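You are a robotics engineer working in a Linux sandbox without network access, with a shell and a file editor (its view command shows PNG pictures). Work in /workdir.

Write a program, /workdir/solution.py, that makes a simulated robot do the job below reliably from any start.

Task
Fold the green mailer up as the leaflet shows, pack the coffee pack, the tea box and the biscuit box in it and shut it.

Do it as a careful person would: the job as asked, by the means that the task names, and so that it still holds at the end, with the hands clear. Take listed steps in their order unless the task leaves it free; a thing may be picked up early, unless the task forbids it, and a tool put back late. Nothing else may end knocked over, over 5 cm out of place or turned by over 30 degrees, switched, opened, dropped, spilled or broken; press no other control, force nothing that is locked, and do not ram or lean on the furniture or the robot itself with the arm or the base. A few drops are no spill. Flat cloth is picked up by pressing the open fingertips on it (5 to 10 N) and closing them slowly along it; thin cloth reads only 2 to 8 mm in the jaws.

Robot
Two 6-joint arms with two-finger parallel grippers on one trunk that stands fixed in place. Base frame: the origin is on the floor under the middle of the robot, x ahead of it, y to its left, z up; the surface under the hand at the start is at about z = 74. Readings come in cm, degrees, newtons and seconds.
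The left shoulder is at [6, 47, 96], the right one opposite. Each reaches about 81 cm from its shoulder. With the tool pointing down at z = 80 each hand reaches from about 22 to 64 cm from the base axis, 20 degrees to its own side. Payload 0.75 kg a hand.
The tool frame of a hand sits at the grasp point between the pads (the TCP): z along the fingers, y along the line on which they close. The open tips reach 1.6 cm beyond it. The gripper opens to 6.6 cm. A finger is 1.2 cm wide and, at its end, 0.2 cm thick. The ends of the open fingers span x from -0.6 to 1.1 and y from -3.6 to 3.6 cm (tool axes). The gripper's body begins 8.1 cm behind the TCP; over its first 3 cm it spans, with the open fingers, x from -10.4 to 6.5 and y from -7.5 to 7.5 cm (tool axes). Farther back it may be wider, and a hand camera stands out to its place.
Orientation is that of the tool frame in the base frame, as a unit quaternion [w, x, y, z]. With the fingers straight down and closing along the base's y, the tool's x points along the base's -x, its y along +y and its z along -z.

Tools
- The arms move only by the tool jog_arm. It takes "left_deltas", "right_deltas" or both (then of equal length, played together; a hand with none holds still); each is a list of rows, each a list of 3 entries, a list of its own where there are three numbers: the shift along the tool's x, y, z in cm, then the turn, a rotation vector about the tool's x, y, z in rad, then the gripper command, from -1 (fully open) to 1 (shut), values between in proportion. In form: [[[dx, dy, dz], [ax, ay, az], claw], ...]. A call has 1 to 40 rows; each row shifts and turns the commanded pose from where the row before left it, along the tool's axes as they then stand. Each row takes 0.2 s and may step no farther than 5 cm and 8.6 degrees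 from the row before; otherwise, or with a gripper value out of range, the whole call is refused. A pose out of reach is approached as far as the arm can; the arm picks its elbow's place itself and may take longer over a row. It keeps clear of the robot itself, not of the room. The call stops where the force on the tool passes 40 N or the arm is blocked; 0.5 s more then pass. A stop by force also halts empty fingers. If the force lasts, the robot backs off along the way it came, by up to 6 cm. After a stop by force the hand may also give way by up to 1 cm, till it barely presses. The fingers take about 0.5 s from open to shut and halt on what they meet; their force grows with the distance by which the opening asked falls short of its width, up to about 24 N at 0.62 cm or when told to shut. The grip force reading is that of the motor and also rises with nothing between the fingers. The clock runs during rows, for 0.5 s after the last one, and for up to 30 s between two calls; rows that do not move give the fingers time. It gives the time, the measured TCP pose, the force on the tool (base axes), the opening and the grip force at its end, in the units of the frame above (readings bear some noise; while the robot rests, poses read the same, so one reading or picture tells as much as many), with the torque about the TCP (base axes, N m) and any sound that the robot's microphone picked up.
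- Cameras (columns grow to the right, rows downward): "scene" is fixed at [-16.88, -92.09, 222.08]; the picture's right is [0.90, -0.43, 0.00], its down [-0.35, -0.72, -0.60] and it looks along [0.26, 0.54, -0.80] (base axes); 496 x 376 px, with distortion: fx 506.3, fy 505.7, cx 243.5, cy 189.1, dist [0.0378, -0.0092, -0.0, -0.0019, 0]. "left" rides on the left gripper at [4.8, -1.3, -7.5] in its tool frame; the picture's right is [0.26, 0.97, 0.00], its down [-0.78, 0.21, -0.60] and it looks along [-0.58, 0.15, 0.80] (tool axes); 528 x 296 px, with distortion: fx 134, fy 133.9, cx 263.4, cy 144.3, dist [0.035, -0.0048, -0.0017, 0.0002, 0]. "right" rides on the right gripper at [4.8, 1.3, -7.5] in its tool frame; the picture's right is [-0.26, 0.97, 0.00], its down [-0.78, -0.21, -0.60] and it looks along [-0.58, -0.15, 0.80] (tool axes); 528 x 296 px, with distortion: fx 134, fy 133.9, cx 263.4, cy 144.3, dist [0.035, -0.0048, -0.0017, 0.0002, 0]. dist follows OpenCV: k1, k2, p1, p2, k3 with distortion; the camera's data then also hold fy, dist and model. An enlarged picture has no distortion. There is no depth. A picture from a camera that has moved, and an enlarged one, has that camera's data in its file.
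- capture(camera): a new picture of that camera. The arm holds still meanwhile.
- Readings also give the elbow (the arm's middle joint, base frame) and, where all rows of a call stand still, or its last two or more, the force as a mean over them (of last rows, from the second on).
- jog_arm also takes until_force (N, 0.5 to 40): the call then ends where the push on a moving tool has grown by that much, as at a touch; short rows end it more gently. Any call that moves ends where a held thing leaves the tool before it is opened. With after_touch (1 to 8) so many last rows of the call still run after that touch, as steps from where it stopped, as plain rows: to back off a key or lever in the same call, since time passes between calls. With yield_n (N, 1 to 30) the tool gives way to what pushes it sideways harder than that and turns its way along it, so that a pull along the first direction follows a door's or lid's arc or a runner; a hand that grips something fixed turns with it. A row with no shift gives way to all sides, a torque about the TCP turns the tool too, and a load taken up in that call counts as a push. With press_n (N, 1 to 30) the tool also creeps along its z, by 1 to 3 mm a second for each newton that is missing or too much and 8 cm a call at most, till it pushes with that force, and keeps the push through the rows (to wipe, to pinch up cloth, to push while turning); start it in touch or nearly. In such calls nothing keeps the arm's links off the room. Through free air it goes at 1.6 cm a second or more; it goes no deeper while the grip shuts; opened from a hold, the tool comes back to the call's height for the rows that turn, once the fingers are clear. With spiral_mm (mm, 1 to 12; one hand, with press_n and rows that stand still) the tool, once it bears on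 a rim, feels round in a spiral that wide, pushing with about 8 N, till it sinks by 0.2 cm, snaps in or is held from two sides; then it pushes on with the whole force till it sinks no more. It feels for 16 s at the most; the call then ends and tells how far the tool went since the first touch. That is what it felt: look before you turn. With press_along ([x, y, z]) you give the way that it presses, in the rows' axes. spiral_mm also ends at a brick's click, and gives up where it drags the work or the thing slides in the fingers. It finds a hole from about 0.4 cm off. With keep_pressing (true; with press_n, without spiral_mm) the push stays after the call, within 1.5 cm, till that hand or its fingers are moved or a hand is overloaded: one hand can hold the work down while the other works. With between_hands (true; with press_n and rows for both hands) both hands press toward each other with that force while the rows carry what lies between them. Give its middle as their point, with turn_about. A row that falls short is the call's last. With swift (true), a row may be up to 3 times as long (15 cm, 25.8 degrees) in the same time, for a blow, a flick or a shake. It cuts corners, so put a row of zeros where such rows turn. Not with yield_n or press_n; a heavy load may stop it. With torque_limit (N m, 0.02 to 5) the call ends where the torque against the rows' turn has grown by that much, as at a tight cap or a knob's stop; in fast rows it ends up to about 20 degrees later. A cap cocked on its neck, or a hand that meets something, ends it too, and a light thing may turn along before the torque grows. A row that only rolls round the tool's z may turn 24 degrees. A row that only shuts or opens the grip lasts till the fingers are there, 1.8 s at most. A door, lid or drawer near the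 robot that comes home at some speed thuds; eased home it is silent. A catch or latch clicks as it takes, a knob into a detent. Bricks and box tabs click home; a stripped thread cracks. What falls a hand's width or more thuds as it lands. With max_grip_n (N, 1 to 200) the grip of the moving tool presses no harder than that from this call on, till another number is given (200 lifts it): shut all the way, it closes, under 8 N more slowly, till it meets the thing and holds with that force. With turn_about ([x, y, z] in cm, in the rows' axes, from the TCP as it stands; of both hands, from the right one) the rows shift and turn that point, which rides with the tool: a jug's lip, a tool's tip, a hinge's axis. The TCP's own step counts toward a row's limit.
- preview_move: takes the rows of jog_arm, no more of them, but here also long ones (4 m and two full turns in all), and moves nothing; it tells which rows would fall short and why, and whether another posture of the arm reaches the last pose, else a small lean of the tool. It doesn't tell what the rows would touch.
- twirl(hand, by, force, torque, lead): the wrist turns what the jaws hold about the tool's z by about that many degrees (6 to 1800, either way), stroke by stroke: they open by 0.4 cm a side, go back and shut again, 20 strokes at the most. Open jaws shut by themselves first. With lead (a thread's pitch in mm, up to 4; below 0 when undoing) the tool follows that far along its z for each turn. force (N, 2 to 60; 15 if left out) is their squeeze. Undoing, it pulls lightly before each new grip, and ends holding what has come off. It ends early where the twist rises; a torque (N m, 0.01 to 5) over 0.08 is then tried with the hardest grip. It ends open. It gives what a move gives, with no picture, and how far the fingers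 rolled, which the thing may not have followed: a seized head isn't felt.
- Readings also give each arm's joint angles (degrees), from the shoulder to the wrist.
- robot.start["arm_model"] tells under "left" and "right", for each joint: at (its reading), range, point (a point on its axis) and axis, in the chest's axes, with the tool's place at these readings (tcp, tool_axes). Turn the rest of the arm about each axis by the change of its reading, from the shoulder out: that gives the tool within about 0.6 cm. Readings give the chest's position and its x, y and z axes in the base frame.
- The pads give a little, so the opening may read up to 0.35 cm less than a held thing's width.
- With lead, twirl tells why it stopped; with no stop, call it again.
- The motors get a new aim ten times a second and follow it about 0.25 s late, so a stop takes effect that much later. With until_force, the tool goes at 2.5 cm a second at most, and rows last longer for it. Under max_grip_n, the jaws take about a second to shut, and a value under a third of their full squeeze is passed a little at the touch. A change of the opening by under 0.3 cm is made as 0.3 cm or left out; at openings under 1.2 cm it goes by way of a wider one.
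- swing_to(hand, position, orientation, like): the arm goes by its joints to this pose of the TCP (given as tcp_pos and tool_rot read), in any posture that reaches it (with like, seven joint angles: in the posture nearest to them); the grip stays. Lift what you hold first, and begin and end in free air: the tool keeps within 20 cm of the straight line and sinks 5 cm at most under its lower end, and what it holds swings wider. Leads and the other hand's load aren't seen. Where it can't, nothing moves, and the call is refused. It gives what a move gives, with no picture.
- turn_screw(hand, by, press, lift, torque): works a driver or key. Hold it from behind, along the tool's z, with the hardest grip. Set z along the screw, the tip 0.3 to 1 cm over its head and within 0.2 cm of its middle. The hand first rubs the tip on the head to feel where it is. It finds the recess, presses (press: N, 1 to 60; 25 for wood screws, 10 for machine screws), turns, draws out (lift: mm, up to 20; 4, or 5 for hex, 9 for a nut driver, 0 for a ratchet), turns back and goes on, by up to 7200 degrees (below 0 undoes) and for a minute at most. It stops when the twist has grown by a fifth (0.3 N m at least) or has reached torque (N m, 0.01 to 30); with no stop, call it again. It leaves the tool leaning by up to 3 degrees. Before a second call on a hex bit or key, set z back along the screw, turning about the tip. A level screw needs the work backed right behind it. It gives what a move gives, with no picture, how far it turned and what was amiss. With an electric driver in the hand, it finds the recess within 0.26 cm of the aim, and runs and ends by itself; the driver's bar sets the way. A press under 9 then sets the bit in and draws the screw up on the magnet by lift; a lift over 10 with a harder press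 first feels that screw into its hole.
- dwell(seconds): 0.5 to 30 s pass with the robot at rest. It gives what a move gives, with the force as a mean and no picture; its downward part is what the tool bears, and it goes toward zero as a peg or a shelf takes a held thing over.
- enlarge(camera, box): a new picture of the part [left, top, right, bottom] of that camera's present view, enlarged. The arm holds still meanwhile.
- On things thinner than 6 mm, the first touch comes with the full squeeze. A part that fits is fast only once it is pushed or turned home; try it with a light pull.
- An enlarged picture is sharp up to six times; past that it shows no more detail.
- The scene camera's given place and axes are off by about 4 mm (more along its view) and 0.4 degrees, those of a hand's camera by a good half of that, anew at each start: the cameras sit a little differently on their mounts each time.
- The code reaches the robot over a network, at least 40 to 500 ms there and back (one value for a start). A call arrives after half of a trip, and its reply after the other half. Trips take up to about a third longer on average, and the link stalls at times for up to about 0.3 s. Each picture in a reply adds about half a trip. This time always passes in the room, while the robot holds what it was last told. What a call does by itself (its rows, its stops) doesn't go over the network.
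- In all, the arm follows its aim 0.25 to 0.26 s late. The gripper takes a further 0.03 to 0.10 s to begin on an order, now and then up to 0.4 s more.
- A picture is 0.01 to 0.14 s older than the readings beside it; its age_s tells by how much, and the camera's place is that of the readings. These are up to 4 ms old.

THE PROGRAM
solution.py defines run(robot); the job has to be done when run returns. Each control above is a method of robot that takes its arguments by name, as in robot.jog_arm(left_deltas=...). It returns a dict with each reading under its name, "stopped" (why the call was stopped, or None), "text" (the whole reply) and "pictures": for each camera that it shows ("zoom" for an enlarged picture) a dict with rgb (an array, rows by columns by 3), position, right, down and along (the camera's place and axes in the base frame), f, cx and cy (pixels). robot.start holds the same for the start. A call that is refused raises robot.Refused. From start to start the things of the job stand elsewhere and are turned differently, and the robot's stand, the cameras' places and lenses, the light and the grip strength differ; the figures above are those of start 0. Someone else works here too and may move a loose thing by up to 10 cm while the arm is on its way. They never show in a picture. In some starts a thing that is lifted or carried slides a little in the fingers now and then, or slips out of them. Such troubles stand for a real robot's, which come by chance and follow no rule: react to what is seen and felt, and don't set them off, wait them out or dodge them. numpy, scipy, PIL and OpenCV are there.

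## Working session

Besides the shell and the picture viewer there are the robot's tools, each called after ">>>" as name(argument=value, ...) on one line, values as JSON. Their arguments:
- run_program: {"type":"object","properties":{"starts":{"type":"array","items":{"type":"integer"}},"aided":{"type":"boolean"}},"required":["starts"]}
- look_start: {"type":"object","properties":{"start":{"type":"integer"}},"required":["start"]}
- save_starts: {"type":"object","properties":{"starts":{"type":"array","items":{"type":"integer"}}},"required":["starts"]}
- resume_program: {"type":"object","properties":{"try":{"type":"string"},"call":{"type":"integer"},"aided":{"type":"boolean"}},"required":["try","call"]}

Start 0 reads:
time: 0.0
left_tcp_pos: [31.51, 16.19, 105.29]
left_tool_rot: [-0.003, 0.001, 1.0, 0.004]
left_ft_force: [-0.3, -0.3, 0.0]
left_torque: [0.02, -0.01, -0.02]
left_grip_width: 6.6
left_gripper_force: 0.0
left_joint angles: [50.4, 8.4, 0.0, 80.8, 0.0, 91.6, 50.2]
left_elbow: [12.5, 39.09, 124.82]
right_tcp_pos: [39.66, -13.09, 97.13]
right_tool_rot: [-0.005, -0.001, 1.0, -0.006]
right_ft_force: [-0.2, 0.1, -0.4]
right_torque: [0.0, -0.03, -0.01]
right_grip_width: 6.6
right_gripper_force: 0.1
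right_joint angles: [45.2, 25.5, 0.0, 71.0, 0.0, 84.5, 45.0]
right_elbow: [18.9, -33.99, 120.52]
chest position: [-0.0, 0.0, 95.98]
chest axes: [[1.0, 0.0, 0.0], [0.0, 1.0, 0.0], [0.0, 0.0, 1.0]]
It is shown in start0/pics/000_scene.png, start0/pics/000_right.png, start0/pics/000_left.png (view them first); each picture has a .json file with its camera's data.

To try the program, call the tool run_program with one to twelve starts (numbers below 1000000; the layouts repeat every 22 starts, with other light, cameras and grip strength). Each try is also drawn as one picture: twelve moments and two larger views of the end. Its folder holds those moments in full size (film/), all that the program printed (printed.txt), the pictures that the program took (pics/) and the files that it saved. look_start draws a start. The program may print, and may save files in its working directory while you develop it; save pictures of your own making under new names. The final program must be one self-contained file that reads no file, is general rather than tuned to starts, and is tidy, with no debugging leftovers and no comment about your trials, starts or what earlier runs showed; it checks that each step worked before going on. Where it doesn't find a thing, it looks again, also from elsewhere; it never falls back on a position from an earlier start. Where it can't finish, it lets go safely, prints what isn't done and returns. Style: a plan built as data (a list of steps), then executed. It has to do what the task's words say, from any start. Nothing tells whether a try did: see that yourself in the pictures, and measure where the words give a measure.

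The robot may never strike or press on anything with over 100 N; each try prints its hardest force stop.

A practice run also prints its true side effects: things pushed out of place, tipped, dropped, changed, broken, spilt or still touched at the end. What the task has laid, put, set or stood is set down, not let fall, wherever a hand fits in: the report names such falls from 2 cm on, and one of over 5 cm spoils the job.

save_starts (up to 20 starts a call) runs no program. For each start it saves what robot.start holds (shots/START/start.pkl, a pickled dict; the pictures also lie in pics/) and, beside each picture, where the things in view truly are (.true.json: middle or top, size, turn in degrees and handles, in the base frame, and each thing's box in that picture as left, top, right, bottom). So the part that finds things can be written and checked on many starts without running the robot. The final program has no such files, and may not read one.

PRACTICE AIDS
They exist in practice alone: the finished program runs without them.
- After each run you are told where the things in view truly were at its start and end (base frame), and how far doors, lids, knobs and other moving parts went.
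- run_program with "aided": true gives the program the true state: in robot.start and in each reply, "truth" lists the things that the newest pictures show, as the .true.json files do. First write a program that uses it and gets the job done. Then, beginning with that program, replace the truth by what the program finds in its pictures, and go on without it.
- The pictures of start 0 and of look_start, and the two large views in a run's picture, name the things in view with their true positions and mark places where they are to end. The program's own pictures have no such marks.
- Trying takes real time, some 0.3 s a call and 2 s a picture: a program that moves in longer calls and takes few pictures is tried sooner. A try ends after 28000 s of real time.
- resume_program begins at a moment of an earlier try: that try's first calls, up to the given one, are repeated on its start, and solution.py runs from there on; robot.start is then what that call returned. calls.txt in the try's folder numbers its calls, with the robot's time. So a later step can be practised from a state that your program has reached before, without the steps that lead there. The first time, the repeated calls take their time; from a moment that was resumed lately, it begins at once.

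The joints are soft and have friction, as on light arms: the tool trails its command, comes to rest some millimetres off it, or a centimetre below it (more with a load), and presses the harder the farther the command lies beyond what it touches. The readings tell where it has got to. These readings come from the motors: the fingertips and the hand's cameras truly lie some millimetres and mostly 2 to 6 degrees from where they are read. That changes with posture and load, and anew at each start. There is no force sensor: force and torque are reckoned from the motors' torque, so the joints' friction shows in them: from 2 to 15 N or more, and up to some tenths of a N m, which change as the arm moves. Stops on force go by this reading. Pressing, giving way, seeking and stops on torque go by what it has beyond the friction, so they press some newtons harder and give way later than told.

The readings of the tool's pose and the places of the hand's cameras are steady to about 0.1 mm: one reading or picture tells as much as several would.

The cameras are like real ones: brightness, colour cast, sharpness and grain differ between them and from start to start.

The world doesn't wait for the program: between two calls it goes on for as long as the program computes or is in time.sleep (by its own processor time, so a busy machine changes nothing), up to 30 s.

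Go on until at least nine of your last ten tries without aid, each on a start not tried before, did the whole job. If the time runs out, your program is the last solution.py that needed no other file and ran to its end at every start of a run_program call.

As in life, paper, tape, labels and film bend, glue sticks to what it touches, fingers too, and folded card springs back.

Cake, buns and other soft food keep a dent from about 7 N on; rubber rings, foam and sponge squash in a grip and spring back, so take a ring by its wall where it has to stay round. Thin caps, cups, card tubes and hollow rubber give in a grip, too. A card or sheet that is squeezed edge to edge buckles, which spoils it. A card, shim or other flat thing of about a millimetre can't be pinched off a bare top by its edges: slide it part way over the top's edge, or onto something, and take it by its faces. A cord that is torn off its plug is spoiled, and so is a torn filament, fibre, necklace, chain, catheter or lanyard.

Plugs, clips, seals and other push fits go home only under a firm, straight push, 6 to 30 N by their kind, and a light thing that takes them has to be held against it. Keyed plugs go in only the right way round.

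```bash
cd /workdir; ls -laR . | head -50; cat start0/pics/*.json; nproc; free -g; python3 -c "import cv2, scipy, numpy; print(cv2.__version__, scipy.__version__, numpy.__version__)"; python3 --version
```

```text
.:
total 16
drwxr-xr-x  4 agent agent 4096 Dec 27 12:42 .
drwxr-xr-x 22 root  root  4096 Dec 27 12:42 ..
drwxr-xr-x  2 agent agent 4096 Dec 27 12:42 pics
drwxr-xr-x  3 agent agent 4096 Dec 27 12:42 start0

./pics:
total 8
drwxr-xr-x 2 agent agent 4096 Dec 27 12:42 .
drwxr-xr-x 4 agent agent 4096 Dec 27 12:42 ..

./start0:
total 12
drwxr-xr-x 3 agent agent 4096 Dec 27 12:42 .
drwxr-xr-x 4 agent agent 4096 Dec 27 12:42 ..
drwxr-xr-x 2 agent agent 4096 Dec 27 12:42 pics

./start0/pics:
total 744
drwxr-xr-x 2 agent agent   4096 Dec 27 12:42 .
drwxr-xr-x 3 agent agent   4096 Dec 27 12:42 ..
-rw-r--r-- 1 agent agent    272 Jan  1  1970 000_left.json
-rw-r--r-- 1 agent agent 245257 Jan  1  1970 000_left.png
-rw-r--r-- 1 agent agent    274 Jan  1  1970 000_right.json
-rw-r--r-- 1 agent agent 226244 Jan  1  1970 000_right.png
-rw-r--r-- 1 agent agent    275 Jan  1  1970 000_scene.json
-rw-r--r-- 1 agent agent 262489 Jan  1  1970 000_scene.png
{"position": [26.9, 14.8, 112.84], "right": [-0.2554, 0.9668, 0.0099], "down": [0.7809, 0.2002, 0.5917], "along": [0.5701, 0.1589, -0.8061], "f": 134.0, "cx": 263.4, "cy": 144.3, "fy": 133.9, "dist": [0.035, -0.0048, -0.0017, 0.0002, 0], "model": "radial", "age_s": 0.068}{"position": [35.0, -11.73, 104.74], "right": [0.2534, 0.9672, -0.0155], "down": [0.783, -0.1956, 0.5904], "along": [0.5679, -0.1618, -0.807], "f": 134.0, "cx": 263.4, "cy": 144.3, "fy": 133.9, "dist": [0.035, -0.0048, -0.0017, 0.0002, 0], "model": "radial", "age_s": 0.064}{"position": [-16.88, -92.09, 222.08], "right": [0.9016, -0.4326, 0.0], "down": [-0.3475, -0.7243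, -0.5955], "along": [0.2576, 0.5369, -0.8033], "f": 506.3, "cx": 243.5, "cy": 189.1, "fy": 505.7, "dist": [0.0378, -0.0092, -0.0, -0.0019, 0], "model": "radial", "age_s": 0.063}2
               total        used        free      shared  buff/cache   available
Mem:               3           0           3           0           0           3
Swap:              0           0           0
4.12.0 1.16.1 2.3.5
Python 3.13.15
```

View /workdir/start0/pics/000_scene.png

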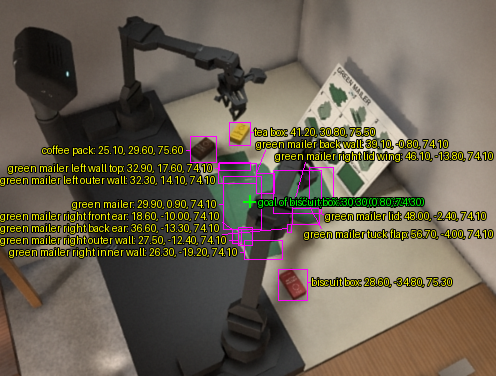

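View /workdir/start0/pics/000_right.png

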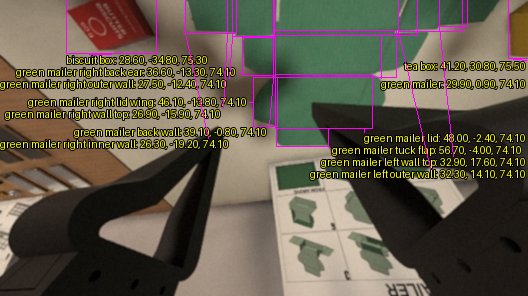

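View /workdir/start0/pics/000_left.png

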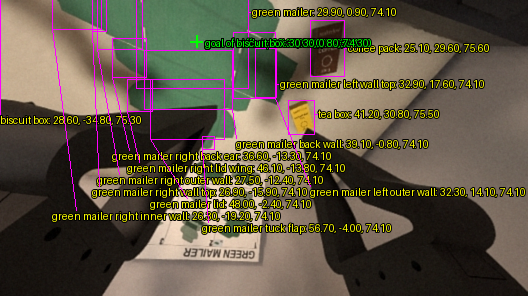

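>>> save_starts(starts=[0,1,2,3,4,5,6,7,8,9,10,11,12,13,14,15,16,17,18,19])

```text
shots/0: start.pkl, pics/000_scene.true.json, pics/000_right.true.json, pics/000_left.true.json
shots/1: start.pkl, pics/000_scene.true.json, pics/000_right.true.json, pics/000_left.true.json
shots/2: start.pkl, pics/000_scene.true.json, pics/000_right.true.json, pics/000_left.true.json
shots/3: start.pkl, pics/000_scene.true.json, pics/000_right.true.json, pics/000_left.true.json
shots/4: start.pkl, pics/000_scene.true.json, pics/000_right.true.json, pics/000_left.true.json
shots/5: start.pkl, pics/000_scene.true.json, pics/000_right.true.json, pics/000_left.true.json
shots/6: start.pkl, pics/000_scene.true.json, pics/000_right.true.json, pics/000_left.true.json
shots/7: start.pkl, pics/000_scene.true.json, pics/000_right.true.json, pics/000_left.true.json
shots/8: start.pkl, pics/000_scene.true.json, pics/000_right.true.json, pics/000_left.true.json
shots/9: start.pkl, pics/000_scene.true.json, pics/000_right.true.json, pics/000_left.true.json
shots/10: start.pkl, pics/000_scene.true.json, pics/000_right.true.json, pics/000_left.true.json
shots/11: start.pkl, pics/000_scene.true.json, pics/000_right.true.json, pics/000_left.true.json
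shots/12: start.pkl, pics/000_scene.true.json, pics/000_right.true.json, pics/000_left.true.json
shots/13: start.pkl, pics/000_scene.true.json, pics/000_right.true.json, pics/000_left.true.json
shots/14: start.pkl, pics/000_scene.true.json, pics/000_right.true.json, pics/000_left.true.json
shots/15: start.pkl, pics/000_scene.true.json, pics/000_right.true.json, pics/000_left.true.json
shots/16: start.pkl, pics/000_scene.true.json, pics/000_right.true.json, pics/000_left.true.json
shots/17: start.pkl, pics/000_scene.true.json, pics/000_right.true.json, pics/000_left.true.json
shots/18: start.pkl, pics/000_scene.true.json, pics/000_right.true.json, pics/000_left.true.json
shots/19: start.pkl, pics/000_scene.true.json, pics/000_right.true.json, pics/000_left.true.json
```

```bash
cd /workdir; ls -R shots | head -30; cat shots/0/pics/*scene*.true.json | python3 -m json.tool | head -300
```

```text
shots:
0
1
10
11
12
13
14
15
16
17
18
19
2
3
4
5
6
7
8
9

shots/0:
pics
start.pkl

shots/0/pics:
000_left.json
000_left.png
000_left.true.json
{
    "time_s": 0.0,
    "things": [
        {
            "name": "green mailer",
            "centre": [
                29.9,
                0.9,
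                74.1
            ],
            "size": [
                20.6,
                12.3,
                0.3
            ],
            "yaw": -100.0,
            "tilt": 0,
            "foot_top_z": [
                74.0,
                74.3
            ],
            "box": [
                223,
                176,
                261,
                229
            ]
        },
        {
            "name": "coffee pack",
            "centre": [
                25.1,
                29.6,
                75.6
            ],
            "size": [
                5.2,
                8.8,
                3.2
            ],
            "yaw": 113.0,
            "tilt": 0,
            "foot_top_z": [
                74.0,
                77.2
            ],
            "box": [
                190,
                136,
                216,
                162
            ]
        },
        {
            "name": "green mailer inside",
            "top": [
                30.3,
                0.8,
                74.3
            ],
            "size": [
                16.2,
                9.6
            ],
            "yaw": -100.0
        },
        {
            "name": "tea box",
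            "centre": [
                41.2,
                30.8,
                75.5
            ],
            "size": [
                5.0,
                8.5,
                3.0
            ],
            "yaw": 127.0,
            "tilt": 0,
            "foot_top_z": [
                74.0,
                77.0
            ],
            "box": [
                229,
                122,
                250,
                145
            ]
        },
        {
            "name": "biscuit box",
            "centre": [
                28.6,
                -34.8,
                75.3
            ],
            "size": [
                4.8,
                9.0,
                2.6
            ],
            "yaw": 3.0,
            "tilt": 0,
            "foot_top_z": [
                74.0,
                76.6
            ],
            "box": [
                278,
                269,
                307,
                300
            ]
        },
        {
            "name": "green mailer right back ear",
            "centre": [
                36.6,
                -13.3,
                74.1
            ],
            "handles": [
                [
                    35.9,
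                    -15.4,
                    74.1
                ]
            ],
            "moves": "turns",
            "axis": [
                -0.98,
                0.18,
                0.0
            ],
            "pivot": [
                37.3,
                -10.6,
                74.1
            ],
            "now": 0.0,
            "shut_open": [
                90.0,
                0.0
            ],
            "box": [
                287,
                224,
                291,
                232
            ]
        },
        {
            "name": "green mailer right lid wing",
            "centre": [
                46.1,
                -13.8,
                74.1
            ],
            "handles": [
                [
                    46.9,
                    -16.3,
                    74.1
                ]
            ],
            "moves": "turns",
            "axis": [
                -0.98,
                0.18,
                0.0
            ],
            "pivot": [
                46.2,
                -11.4,
                74.1
            ],
            "now": 0.0,
            "shut_open": [
                90.0,
                0.0
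            ],
            "box": [
                292,
                208,
                319,
                224
            ]
        },
        {
            "name": "green mailer right outer wall",
            "centre": [
                27.5,
                -12.4,
                74.1
            ],
            "moves": "turns",
            "axis": [
                -0.98,
                0.18,
                0.0
            ],
            "pivot": [
                28.0,
                -9.3,
                74.1
            ],
            "now": 0.0,
            "shut_open": [
                90.0,
                0.0
            ],
            "box": [
                238,
                227,
                252,
                245
            ]
        },
        {
            "name": "green mailer back wall",
            "centre": [
                39.1,
                -0.8,
                74.1
            ],
            "moves": "turns",
            "axis": [
                -0.18,
                -0.98,
                0.0
            ],
            "pivot": [
                35.9,
                -0.2,
                74.1
            ],
            "now": -0.0,
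            "shut_open": [
                90.0,
                0.0
            ],
            "box": [
                256,
                173,
                274,
                193
            ]
        },
        {
            "name": "green mailer right wall top",
            "centre": [
                26.9,
                -15.9,
                74.1
            ],
            "moves": "turns",
            "axis": [
                -0.98,
                0.18,
                0.0
            ],
            "pivot": [
                26.9,
                -15.5,
                74.1
            ],
            "now": 0.0,
            "shut_open": [
                90.0,
                0.0
            ]
        },
        {
            "name": "green mailer lid",
            "centre": [
                48.0,
                -2.4,
                74.1
            ],
            "moves": "turns",
            "axis": [
                -0.18,
                -0.98,
                0.0
            ],
            "pivot": [
                42.1,
                -1.4,
                74.1
            ],
            "now": -0.0,
            "shut_open": [
                90.0,
                0.0
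            ],
            "box": [
                273,
                170,
```

```bash
cd /workdir; python3 -c "
import json,pickle
d=json.load(open('shots/0/pics/000_scene.true.json'))
for t in d['things']: print(t)
print([k for k in d])
for k in d:
  if k!='things': print(k,d[k])
s=pickle.load(open('shots/0/start.pkl','rb'))
for k,v in s.items():
  if k=='pictures':
    for c,p in v.items(): print(c,{a:(b if a!='rgb' else b.shape) for a,b in p.items()})
  else: print(k,v)
"
python3 -c "
import json
for c in ['left','right']:
  d=json.load(open('/workdir/shots/0/pics/000_%s.true.json'%c))
  print([t['name'] for t in d['things']])
"
```

```text
{'name': 'green mailer', 'centre': [29.9, 0.9, 74.1], 'size': [20.6, 12.3, 0.3], 'yaw': -100.0, 'tilt': 0, 'foot_top_z': [74.0, 74.3], 'box': [223, 176, 261, 229]}
{'name': 'coffee pack', 'centre': [25.1, 29.6, 75.6], 'size': [5.2, 8.8, 3.2], 'yaw': 113.0, 'tilt': 0, 'foot_top_z': [74.0, 77.2], 'box': [190, 136, 216, 162]}
{'name': 'green mailer inside', 'top': [30.3, 0.8, 74.3], 'size': [16.2, 9.6], 'yaw': -100.0}
{'name': 'tea box', 'centre': [41.2, 30.8, 75.5], 'size': [5.0, 8.5, 3.0], 'yaw': 127.0, 'tilt': 0, 'foot_top_z': [74.0, 77.0], 'box': [229, 122, 250, 145]}
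{'name': 'biscuit box', 'centre': [28.6, -34.8, 75.3], 'size': [4.8, 9.0, 2.6], 'yaw': 3.0, 'tilt': 0, 'foot_top_z': [74.0, 76.6], 'box': [278, 269, 307, 300]}
{'name': 'green mailer right back ear', 'centre': [36.6, -13.3, 74.1], 'handles': [[35.9, -15.4, 74.1]], 'moves': 'turns', 'axis': [-0.98, 0.18, 0.0], 'pivot': [37.3, -10.6, 74.1], 'now': 0.0, 'shut_open': [90.0, 0.0], 'box': [287, 224, 291, 232]}
{'name': 'green mailer right lid wing', 'centre': [46.1, -13.8, 74.1], 'handles': [[46.9, -16.3, 74.1]], 'moves': 'turns', 'axis': [-0.98, 0.18, 0.0], 'pivot': [46.2, -11.4, 74.1], 'now': 0.0, 'shut_open': [90.0, 0.0], 'box': [292, 208, 319, 224]}
{'name': 'green mailer right outer wall', 'centre': [27.5, -12.4, 74.1], 'moves': 'turns', 'axis': [-0.98, 0.18, 0.0], 'pivot': [28.0, -9.3, 74.1], 'now': 0.0, 'shut_open': [90.0, 0.0], 'box': [238, 227, 252, 245]}
{'name': 'green mailer back wall', 'centre': [39.1, -0.8, 74.1], 'moves': 'turns', 'axis': [-0.18, -0.98, 0.0], 'pivot': [35.9, -0.2, 74.1], 'now': -0.0, 'shut_open': [90.0, 0.0], 'box': [256, 173, 274, 193]}
{'name': 'green mailer right wall top', 'centre': [26.9, -15.9, 74.1], 'moves': 'turns', 'axis': [-0.98, 0.18, 0.0], 'pivot': [26.9, -15.5, 74.1], 'now': 0.0, 'shut_open': [90.0, 0.0]}
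{'name': 'green mailer lid', 'centre': [48.0, -2.4, 74.1], 'moves': 'turns', 'axis': [-0.18, -0.98, 0.0], 'pivot': [42.1, -1.4, 74.1], 'now': -0.0, 'shut_open': [90.0, 0.0], 'box': [273, 170, 321, 213]}
{'name': 'green mailer right inner wall', 'centre': [26.3, -19.2, 74.1], 'handles': [[25.8, -21.5, 74.1]], 'moves': 'turns', 'axis': [-0.98, 0.18, 0.0], 'pivot': [26.8, -16.2, 74.1], 'now': 0.0, 'shut_open': [90.0, 0.0], 'box': [244, 240, 282, 259]}
{'name': 'green mailer tuck flap', 'centre': [56.7, -4.0, 74.1], 'handles': [[58.6, -4.3, 74.1]], 'moves': 'turns', 'axis': [-0.18, -0.98, 0.0], 'pivot': [53.9, -3.5, 74.1], 'now': -0.0, 'shut_open': [90.0, 0.0], 'box': [309, 167, 333, 206]}
{'name': 'green mailer left wall top', 'centre': [32.9, 17.6, 74.1], 'moves': 'turns', 'axis': [0.98, -0.18, 0.0], 'pivot': [32.9, 17.2, 74.1], 'now': 0.0, 'shut_open': [90.0, 0.0], 'box': [219, 162, 250, 170]}
{'name': 'green mailer left outer wall', 'centre': [32.3, 14.1, 74.1], 'moves': 'turns', 'axis': [0.98, -0.18, 0.0], 'pivot': [31.7, 11.0, 74.1], 'now': 0.0, 'shut_open': [90.0, 0.0], 'box': [218, 163, 256, 183]}
{'name': 'green mailer right front ear', 'centre': [18.6, -10.0, 74.1], 'handles': [[18.6, -12.3, 74.1]], 'moves': 'turns', 'axis': [-0.98, 0.18, 0.0], 'pivot': [18.9, -7.3, 74.1], 'now': -0.0, 'shut_open': [90.0, 0.0], 'box': [232, 229, 241, 243]}
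['time_s', 'things']
time_s 0.0
stopped None
text time: 0.0
left_tcp_pos: [31.51, 16.19, 105.29]
left_tool_rot: [-0.003, 0.001, 1.0, 0.004]
left_ft_force: [-0.3, -0.3, 0.0]
left_torque: [0.02, -0.01, -0.02]
left_grip_width: 6.6
left_gripper_force: 0.0
left_joint angles: [50.4, 8.4, 0.0, 80.8, 0.0, 91.6, 50.2]
left_elbow: [12.5, 39.09, 124.82]
right_tcp_pos: [39.66, -13.09, 97.13]
right_tool_rot: [-0.005, -0.001, 1.0, -0.006]
right_ft_force: [-0.2, 0.1, -0.4]
right_torque: [0.0, -0.03, -0.01]
right_grip_width: 6.6
right_gripper_force: 0.1
right_joint angles: [45.2, 25.5, 0.0, 71.0, 0.0, 84.5, 45.0]
right_elbow: [18.9, -33.99, 120.52]
chest position: [-0.0, 0.0, 95.98]
chest axes: [[1.0, 0.0, 0.0], [0.0, 1.0, 0.0], [0.0, 0.0, 1.0]]
time 0.0
left_tcp_pos [31.51, 16.19, 105.29]
left_tool_rot [-0.003, 0.001, 1.0, 0.004]
left_ft_force [-0.3, -0.3, 0.0]
left_torque [0.02, -0.01, -0.02]
left_grip_width 6.6
left_gripper_force 0.0
left_joint angles [50.4, 8.4, 0.0, 80.8, 0.0, 91.6, 50.2]
left_elbow [12.5, 39.09, 124.82]
right_tcp_pos [39.66, -13.09, 97.13]
right_tool_rot [-0.005, -0.001, 1.0, -0.006]
right_ft_force [-0.2, 0.1, -0.4]
right_torque [0.0, -0.03, -0.01]
right_grip_width 6.6
right_gripper_force 0.1
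right_joint angles [45.2, 25.5, 0.0, 71.0, 0.0, 84.5, 45.0]
right_elbow [18.9, -33.99, 120.52]
chest position [-0.0, 0.0, 95.98]
chest axes [[1.0, 0.0, 0.0], [0.0, 1.0, 0.0], [0.0, 0.0, 1.0]]
scene {'position': array([-16.88, -92.09, 222.08]), 'right': array([ 0.9016, -0.4326,  0.    ]), 'down': array([-0.3475, -0.7243, -0.5955]), 'along': array([ 0.2576,  0.5369, -0.8033]), 'f': 506.3, 'cx': 243.5, 'cy': 189.1, 'fy': 505.7, 'dist': array([ 0.0378, -0.0092, -0.    , -0.0019,  0.    ]), 'model': 'radial', 'age_s': 0.063, 'rgb': (376, 496, 3)}
right {'position': array([ 35.  , -11.73, 104.74]), 'right': array([ 0.2534,  0.9672, -0.0155]), 'down': array([ 0.783 , -0.1956,  0.5904]), 'along': array([ 0.5679, -0.1618, -0.807 ]), 'f': 134.0, 'cx': 263.4, 'cy': 144.3, 'fy': 133.9, 'dist': array([ 0.035 , -0.0048, -0.0017,  0.0002,  0.    ]), 'model': 'radial', 'age_s': 0.064, 'rgb': (296, 528, 3)}
left {'position': array([ 26.9 ,  14.8 , 112.84]), 'right': array([-0.2554,  0.9668,  0.0099]), 'down': array([0.7809, 0.2002, 0.5917]), 'along': array([ 0.5701,  0.1589, -0.8061]), 'f': 134.0, 'cx': 263.4, 'cy': 144.3, 'fy': 133.9, 'dist': array([ 0.035 , -0.0048, -0.0017,  0.0002,  0.    ]), 'model': 'radial', 'age_s': 0.068, 'rgb': (296, 528, 3)}
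arm_model {'left': {'at': [50.35, 8.38, 0.01, 80.76, 0.04, 91.59, 50.23], 'range': [[-175.0, 175.0], [-104.0, 70.0], [0.0, 0.0], [2.0, 178.0], [-175.0, 175.0], [-105.0, 126.0], [-175.0, 175.0]], 'point': [[6.0, 47.0, -4.81], [6.0, 47.0, 0.0], [6.0, 47.0, 0.0], [12.55, 39.1, 28.81], [25.31, 23.7, 29.11], [31.69, 16.0, 29.27], [31.6, 16.1, 18.79]], 'axis': [[0.0, 0.0, -1.0], [0.77, 0.6381, 0.0], [0.0, 0.0, 0.0], [0.77, 0.6381, 0.0], [-0.638, 0.7699, -0.0151], [0.77, 0.638, -0.0007], [0.0086, -0.0093, 0.9999]], 'slides': [False, False, False, False, False, False, False], 'tcp': [31.52, 16.19, 9.29], 'tool_axes': [[-1.0, 0.0013, 0.0078], [0.0014, 1.0, 0.0093], [-0.0078, 0.0093, -0.9999]]}, 'right': {'at': [45.2, 25.51, 0.0, 70.99, -0.01, 84.46, 45.04], 'range': [[-175.0, 175.0], [-104.0, 70.0], [0.0, 0.0], [2.0, 178.0], [-175.0, 175.0], [-105.0, 126.0], [-175.0, 175.0]], 'point': [[6.0, -47.0, -4.8], [6.0, -47.0, 0.0], [6.0, -47.0, 0.0], [18.89, -34.02, 24.51], [32.89, -19.92, 22.25], [39.89, -12.87, 21.11], [39.77, -12.99, 10.64]], 'axis': [[0.0, 0.0, 1.0], [-0.7096, 0.7046, 0.0], [0.0, 0.0, 0.0], [-0.7096, 0.7046, 0.0], [0.7001, 0.705, -0.1132], [-0.7096, 0.7046, -0.0001], [-0.0117, -0.012, -0.9999]], 'slides': [False, False, False, False, False, False, False], 'tcp': [39.67, -13.11, 1.14], 'tool_axes': [[-0.9999, -0.002, 0.0109], [-0.0021, 0.9999, -0.0119], [-0.0109, -0.012, -0.9999]]}}
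['green mailer', 'coffee pack', 'green mailer inside', 'tea box', 'biscuit box', 'green mailer right back ear', 'green mailer right lid wing', 'green mailer right outer wall', 'green mailer back wall', 'green mailer right wall top', 'green mailer lid', 'green mailer right inner wall', 'green mailer tuck flap', 'green mailer left wall top', 'green mailer left outer wall', 'green mailer right front ear']
['green mailer', 'coffee pack', 'green mailer inside', 'tea box', 'biscuit box', 'green mailer right back ear', 'green mailer right lid wing', 'green mailer right outer wall', 'green mailer back wall', 'green mailer right wall top', 'green mailer lid', 'green mailer right inner wall', 'green mailer tuck flap', 'green mailer left wall top', 'green mailer left outer wall', 'green mailer right front ear']
```

```bash
cd /workdir; mkdir -p v; python3 -c "
from PIL import Image
W=Image.new('RGB',(496*4,376*3))
for i in range(12):
  W.paste(Image.open(f'shots/{i}/pics/000_scene.png'),(496*(i%4),376*(i//4)))
W.save('v/m.png')
Image.open('shots/0/pics/000_scene.png').resize((1488,1128),Image.LANCZOS).save('v/a.png')
"
```

```text
(no output)
```

View /workdir/v/m.png

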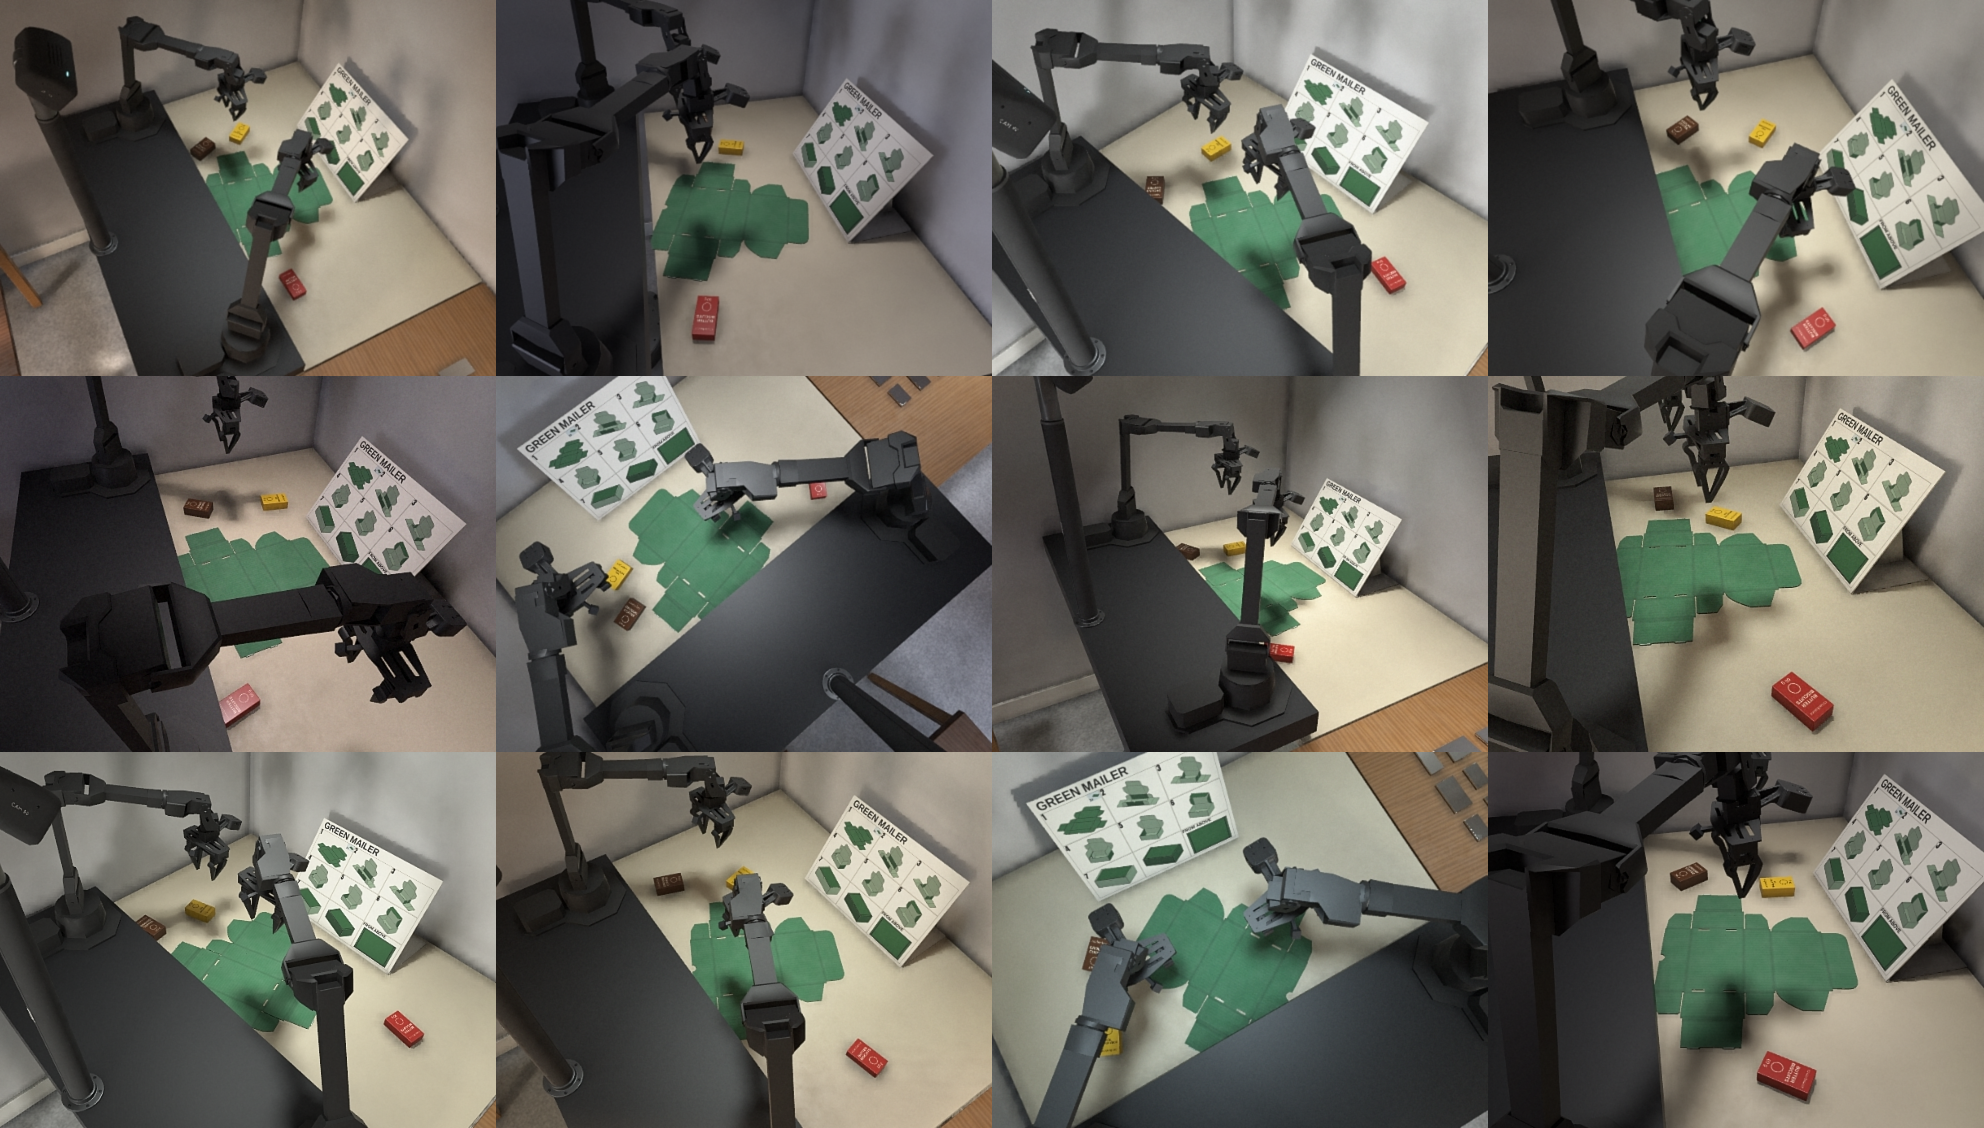

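```bash
cd /workdir; python3 -c "
import json,pickle
import numpy as np
for i in range(20):
  th={}
  for c in ['scene','left','right']:
    for t in json.load(open(f'shots/{i}/pics/000_{c}.true.json'))['things']: th[t['name']]=t
  s=pickle.load(open(f'shots/{i}/start.pkl','rb'))
  o=f'{i:2d} '
  for n in ['green mailer','coffee pack','tea box','biscuit box']:
    t=th.get(n)
    o+=' | '+(f\"{t['centre']} {t['size']} {t['yaw']}\" if t else 'none')
  print(o)
  print('     ',s['chest position'],s['chest axes'][0],s['arm_model']['left']['point'][1],s['pictures']['scene']['position'],s['pictures']['scene']['f'],s['pictures']['left']['f'],s['pictures']['right']['f'], s['left_tcp_pos'],s['right_tcp_pos'],[n for n in th if not n.startswith('green') and n not in ('coffee pack','tea box','biscuit box')])
names=set()
for i in range(20):
  for c in ['scene','left','right']:
    for t in json.load(open(f'shots/{i}/pics/000_{c}.true.json'))['things']: names.add(t['name'])
print(sorted(names))
"
```

```text
 0  | [29.9, 0.9, 74.1] [20.6, 12.3, 0.3] -100.0 | [25.1, 29.6, 75.6] [5.2, 8.8, 3.2] 113.0 | [41.2, 30.8, 75.5] [5.0, 8.5, 3.0] 127.0 | [28.6, -34.8, 75.3] [4.8, 9.0, 2.6] 3.0
      [-0.0, 0.0, 95.98] [1.0, 0.0, 0.0] [6.0, 47.0, 0.0] [-16.88 -92.09 222.08] 506.3 134.0 134.0 [31.51, 16.19, 105.29] [39.66, -13.09, 97.13] []
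 1  | [34.7, -2.2, 74.1] [20.6, 12.3, 0.3] -111.0 | [42.4, 42.9, 75.6] [5.2, 8.8, 3.2] -16.0 | [48.9, 25.9, 75.5] [5.0, 8.5, 3.0] -111.0 | [29.5, -35.9, 75.3] [4.8, 9.0, 2.6] 163.0
      [0.02, -0.0, 95.98] [1.0, 0.0, 0.0] [6.0, 47.0, 0.0] [ 27.6  -75.29 147.08] 353.2 134.0 134.0 [32.25, 14.75, 101.78] [33.42, -11.49, 102.98] []
 2  | [29.8, 2.7, 74.1] [20.6, 12.3, 0.3] -118.0 | [23.4, 33.0, 75.6] [5.2, 8.8, 3.2] 137.0 | [48.6, 33.1, 75.5] [5.0, 8.5, 3.0] -95.0 | [48.1, -32.5, 75.3] [4.8, 9.0, 2.6] 161.0
      [0.0, -0.0, 96.0] [1.0, 0.0004, 0.0] [6.0, 47.0, 0.0] [-29.49 -54.92 190.27] 506.3 134.0 134.0 [35.45, 22.25, 101.87] [28.18, -6.91, 105.64] []
 3  | [23.7, 0.2, 74.1] [20.6, 12.3, 0.3] -85.0 | [29.1, 36.5, 75.6] [5.2, 8.8, 3.2] -63.0 | [52.2, 27.9, 75.5] [5.0, 8.5, 3.0] -49.0 | [42.7, -30.3, 75.3] [4.8, 9.0, 2.6] 104.0
      [-0.01, -0.01, 95.99] [1.0, 0.0004, 0.0] [6.0, 47.0, 0.0] [ 17.49 -46.63 164.8 ] 386.8 134.0 134.0 [31.03, 17.03, 106.37] [39.81, -12.8, 96.79] []
 4  | [29.8, 0.0, 74.1] [20.6, 12.3, 0.3] -85.0 | [29.4, 33.6, 75.6] [5.2, 8.8, 3.2] -122.0 | [55.0, 29.3, 75.5] [5.0, 8.5, 3.0] -99.0 | [21.9, -35.0, 75.3] [4.8, 9.0, 2.6] 107.0
      [0.01, 0.0, 96.0] [1.0, 0.0, 0.0] [6.0, 47.0, 0.0] [ 12.62 -67.53 156.08] 379.5 134.0 134.0 [38.15, 27.69, 101.48] [39.52, -47.04, 100.97] ['long wide pane']
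 5  | [28.8, 5.4, 74.1] [20.6, 12.3, 0.3] -80.0 | [33.4, 35.1, 75.6] [5.2, 8.8, 3.2] -163.0 | [45.6, 30.5, 75.5] [5.0, 8.5, 3.0] -164.0 | [27.5, -37.1, 75.3] [4.8, 9.0, 2.6] -123.0
      [-0.01, -0.0, 96.0] [1.0, 0.0, 0.0] [6.0, 47.0, 0.0] [ 13.91   6.15 182.23] 338.1 134.0 134.0 [37.32, 31.01, 105.59] [34.63, -7.07, 101.39] []
 6  | [32.0, 2.1, 74.1] [20.6, 12.3, 0.3] -85.0 | [24.9, 37.5, 75.6] [5.2, 8.8, 3.2] 31.0 | [43.1, 31.2, 75.5] [5.0, 8.5, 3.0] -96.0 | [25.5, -30.2, 75.3] [4.8, 9.0, 2.6] 51.0
      [0.02, 0.01, 96.0] [1.0, 0.0, 0.0] [6.0, 47.0, 0.0] [ -37.72 -125.85  172.04] 506.3 134.0 134.0 [35.41, 22.3, 106.15] [34.66, -7.18, 100.37] []
 7  | [28.0, 6.8, 74.1] [20.6, 12.3, 0.3] -102.0 | [33.1, 40.1, 75.6] [5.2, 8.8, 3.2] 173.0 | [46.6, 24.3, 75.5] [5.0, 8.5, 3.0] -134.0 | [42.5, -36.4, 75.3] [4.8, 9.0, 2.6] -155.0
      [-0.01, 0.02, 96.01] [1.0, 0.0004, 0.0] [6.0, 47.0, 0.0] [ 18.13 -78.46 135.02] 450.7 134.0 134.0 [35.06, 31.66, 100.02] [34.19, -9.13, 101.82] []
 8  | [30.4, 6.4, 74.1] [20.6, 12.3, 0.3] -71.0 | [23.3, 40.5, 75.6] [5.2, 8.8, 3.2] 10.0 | [40.0, 36.5, 75.5] [5.0, 8.5, 3.0] -162.0 | [50.7, -34.4, 75.3] [4.8, 9.0, 2.6] 173.0
      [-0.02, -0.0, 96.0] [1.0, 0.0, 0.0] [6.0, 47.0, 0.0] [-31.85 -64.14 184.5 ] 506.3 134.0 134.0 [36.72, 27.45, 98.8] [28.74, -3.82, 106.2] []
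 9  | [32.1, 9.2, 74.1] [20.6, 12.3, 0.3] -117.0 | [30.6, 45.2, 75.6] [5.2, 8.8, 3.2] 71.0 | [50.5, 34.3, 75.5] [5.0, 8.5, 3.0] -74.0 | [43.6, -33.0, 75.3] [4.8, 9.0, 2.6] 13.0
      [-0.02, 0.01, 95.99] [1.0, 0.0004, 0.0] [6.0, 47.0, 0.0] [-11.2  -56.93 196.09] 506.3 134.0 134.0 [38.78, 30.37, 103.58] [28.97, -0.26, 98.81] []
10  | [29.0, -3.1, 74.1] [20.6, 12.3, 0.3] -58.0 | [51.9, 28.5, 75.6] [5.2, 8.8, 3.2] -131.0 | [31.9, 34.9, 75.5] [5.0, 8.5, 3.0] 66.0 | [34.1, -31.9, 75.3] [4.8, 9.0, 2.6] 34.0
      [-0.0, 0.01, 96.0] [1.0, 0.0, 0.0] [6.0, 47.0, 0.0] [ 21.88   5.11 177.01] 392.7 134.0 134.0 [38.22, 17.0, 98.46] [33.25, -12.04, 103.08] []
11  | [31.4, 1.1, 74.1] [20.6, 12.3, 0.3] -102.0 | [29.2, 32.3, 75.6] [5.2, 8.8, 3.2] -63.0 | [51.2, 23.2, 75.5] [5.0, 8.5, 3.0] 84.0 | [38.4, -30.5, 75.3] [4.8, 9.0, 2.6] -126.0
      [0.01, -0.0, 96.0] [1.0, 0.0, 0.0] [6.0, 47.0, 0.0] [ 21.41 -70.11 143.64] 446.7 134.0 134.0 [44.82, 30.55, 98.94] [33.21, -12.16, 103.87] []
12  | [29.2, 3.6, 74.1] [20.6, 12.3, 0.3] -110.0 | [31.8, 43.9, 75.6] [5.2, 8.8, 3.2] 153.0 | [24.5, 32.8, 75.5] [5.0, 8.5, 3.0] -99.0 | [28.6, -31.0, 75.3] [4.8, 9.0, 2.6] -78.0
      [0.0, 0.0, 96.0] [1.0, 0.0004, 0.0] [6.0, 47.0, 0.0] [-19.87 -61.82 187.25] 506.3 134.0 134.0 [42.26, 39.86, 101.0] [28.46, -5.37, 103.18] []
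13  | [26.7, 2.2, 74.1] [20.6, 12.3, 0.3] -96.0 | [22.6, 34.0, 75.6] [5.2, 8.8, 3.2] -172.0 | [56.1, 26.0, 75.5] [5.0, 8.5, 3.0] -170.0 | [35.8, -34.2, 75.3] [4.8, 9.0, 2.6] 124.0
      [-0.01, -0.01, 95.99] [1.0, 0.0, 0.0] [6.0, 47.0, 0.0] [-14.86 -60.16 194.81] 506.3 134.0 134.0 [34.13, 24.15, 107.74] [34.87, -6.21, 100.44] []
14  | [23.4, 2.0, 74.1] [20.6, 12.3, 0.3] -87.0 | [27.8, 34.9, 75.6] [5.2, 8.8, 3.2] -55.0 | [50.0, 24.1, 75.5] [5.0, 8.5, 3.0] -42.0 | [35.2, -31.9, 75.3] [4.8, 9.0, 2.6] -60.0
      [-0.01, 0.0, 95.98] [1.0, 0.0, 0.0] [6.0, 47.0, 0.0] [-37.98 -77.24 217.47] 506.3 134.0 134.0 [35.77, 21.7, 98.57] [28.09, -7.23, 104.7] []
15  | [29.6, 1.2, 74.1] [20.6, 12.3, 0.3] -89.0 | [29.1, 33.3, 75.6] [5.2, 8.8, 3.2] 150.0 | [43.7, 31.6, 75.5] [5.0, 8.5, 3.0] -93.0 | [41.7, -30.3, 75.3] [4.8, 9.0, 2.6] -145.0
      [-0.0, 0.0, 96.0] [1.0, 0.0004, 0.0] [6.0, 47.0, 0.0] [ 20.42 -68.66 148.72] 463.5 134.0 134.0 [35.67, 28.53, 100.64] [28.51, -5.19, 104.07] []
16  | [34.0, 9.1, 74.1] [20.6, 12.3, 0.3] -82.0 | [54.4, 32.6, 75.6] [5.2, 8.8, 3.2] -35.0 | [37.3, 47.6, 75.5] [5.0, 8.5, 3.0] -147.0 | [49.1, -30.5, 75.3] [4.8, 9.0, 2.6] 145.0
      [0.0, -0.01, 96.0] [1.0, 0.0004, 0.0] [6.0, 47.0, 0.0] [ 24.48 -61.73 151.9 ] 374.4 134.0 134.0 [43.0, 33.93, 101.02] [28.93, -1.71, 99.23] []
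17  | [33.9, 3.7, 74.1] [20.6, 12.3, 0.3] -54.0 | [33.8, 44.2, 75.6] [5.2, 8.8, 3.2] 26.0 | [34.6, 33.2, 75.5] [5.0, 8.5, 3.0] -93.0 | [24.6, -39.2, 75.3] [4.8, 9.0, 2.6] 66.0
      [-0.02, -0.0, 95.99] [1.0, 0.0, 0.0] [6.0, 47.0, 0.0] [ 17.01 -79.4  142.41] 383.4 134.0 134.0 [39.44, 32.51, 100.27] [28.58, -4.9, 105.83] []
18  | [33.8, -3.8, 74.1] [20.6, 12.3, 0.3] -118.0 | [21.8, 31.3, 75.6] [5.2, 8.8, 3.2] -8.0 | [41.9, 29.5, 75.5] [5.0, 8.5, 3.0] 116.0 | [41.2, -31.8, 75.3] [4.8, 9.0, 2.6] 48.0
      [0.02, -0.01, 95.99] [1.0, 0.0, 0.0] [6.0, 47.0, 0.0] [ 13.15 -76.17 141.25] 450.3 134.0 134.0 [41.63, 24.55, 101.99] [34.3, -8.65, 103.09] []
19  | [32.6, 5.3, 74.1] [20.6, 12.3, 0.3] -91.0 | [50.0, 27.7, 75.6] [5.2, 8.8, 3.2] 28.0 | [35.7, 44.2, 75.5] [5.0, 8.5, 3.0] -127.0 | [29.7, -29.8, 75.3] [4.8, 9.0, 2.6] 4.0
      [0.01, 0.0, 96.01] [1.0, 0.0, 0.0] [6.0, 47.0, 0.0] [-33.32 -74.1  221.57] 506.3 134.0 134.0 [42.33, 31.67, 104.45] [34.59, -7.51, 100.03] []
['biscuit box', 'coffee pack', 'green mailer', 'green mailer back wall', 'green mailer front wall', 'green mailer inside', 'green mailer left back ear', 'green mailer left front ear', 'green mailer left inner wall', 'green mailer left lid wing', 'green mailer left outer wall', 'green mailer left wall top', 'green mailer lid', 'green mailer right back ear', 'green mailer right front ear', 'green mailer right inner wall', 'green mailer right lid wing', 'green mailer right outer wall', 'green mailer right wall top', 'green mailer tuck flap', 'long wide pane', 'tea box']
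```

```bash
cd /workdir; python3 -c "
from PIL import Image
a=Image.open('shots/10/pics/000_scene.png').crop((10,0,280,170)).resize((1620,1020),Image.LANCZOS).save('v/a.png')
"
```

```text
(no output)
```

View /workdir/v/a.png

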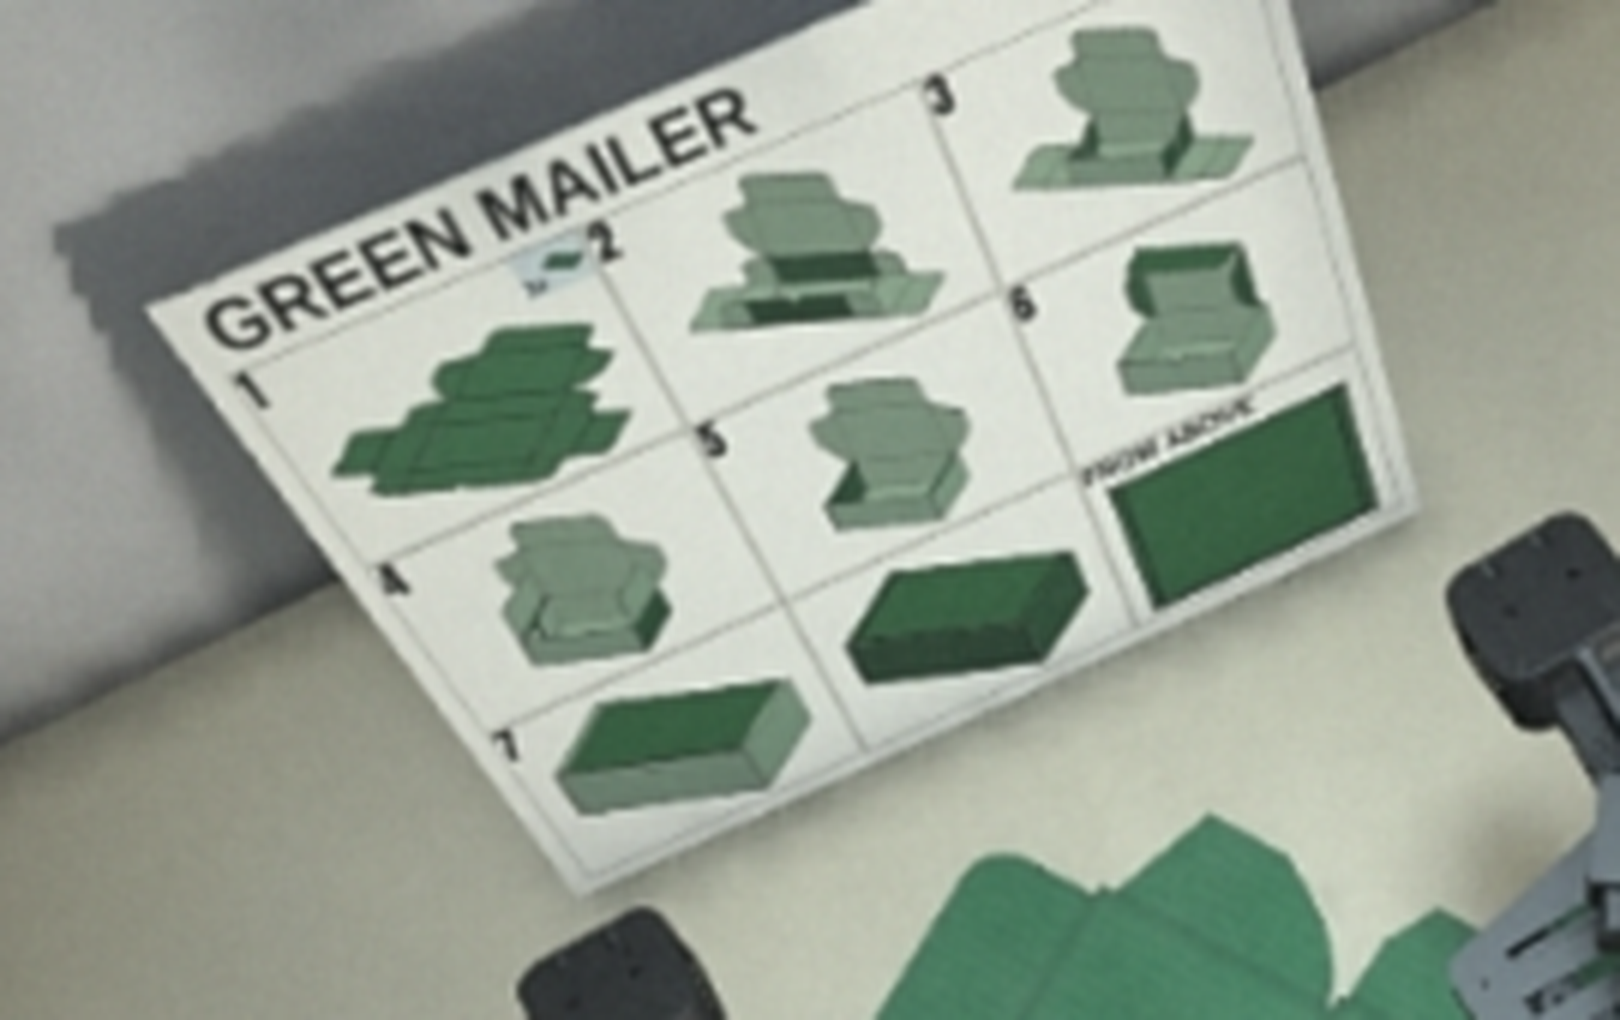

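```bash
cd /workdir; pip list 2>/dev/null; which gcc g++ cc ffmpeg; cat > solution.py <<'EOF'
import numpy as np, pickle
from scipy.spatial.transform import Rotation as Ro
from PIL import Image
def R_of(q): return Ro.from_quat([q[1],q[2],q[3],q[0]]).as_matrix()
def rows_to(p0,R0,p1,R1,g,step=3.0):
    rv=Ro.from_matrix(R0.T@R1).as_rotvec()
    n=int(max(1,np.ceil(np.linalg.norm(p1-p0)/step),np.ceil(np.linalg.norm(rv)/0.12)))
    rows=[];R=R0
    for i in range(n):
        rows.append([(R.T@(p1-p0)/n).tolist(),(rv/n).tolist(),g]);R=R@Ro.from_rotvec(rv/n).as_matrix()
    return rows
def run(robot):
    s=robot.start
    print([a for a in dir(robot) if not a.startswith('_')])
    print(s.get('truth'))
    D=np.array([[-1,0,0],[0,1,0],[0,0,-1.]])
    for h,p in (('left',[25,42,108]),('right',[25,-42,108])):
        rows=rows_to(np.array(s[h+'_tcp_pos']),R_of(s[h+'_tool_rot']),np.array(p,float),D,-1)
        r=robot.jog_arm(**{h+'_deltas':rows})
        print(r['text']); print(list(r['pictures']))
    r=robot.capture(camera='scene')
    print(r['text'])
    print(r.get('truth'))
    H,W=r['pictures']['scene']['rgb'].shape[:2]
    for box in ([20,0,280,170],[100,110,320,310],[100,110,210,210],[200,110,310,210],[130,200,240,300],[210,180,320,280],[50,30,150,110],[130,10,230,90],[50,80,150,160],[150,50,250,130]):
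        r=robot.enlarge(camera='scene',box=box)
        print(r['text'],{k:(v if k!='rgb' else v.shape) for k,v in r['pictures']['zoom'].items()})
EOF
```

```text
which: no gcc in (/usr/local/sbin:/usr/local/bin:/usr/sbin:/usr/bin:/sbin:/bin)
which: no g++ in (/usr/local/sbin:/usr/local/bin:/usr/sbin:/usr/bin:/sbin:/bin)
which: no cc in (/usr/local/sbin:/usr/local/bin:/usr/sbin:/usr/bin:/sbin:/bin)
which: no ffmpeg in (/usr/local/sbin:/usr/local/bin:/usr/sbin:/usr/bin:/sbin:/bin)
```

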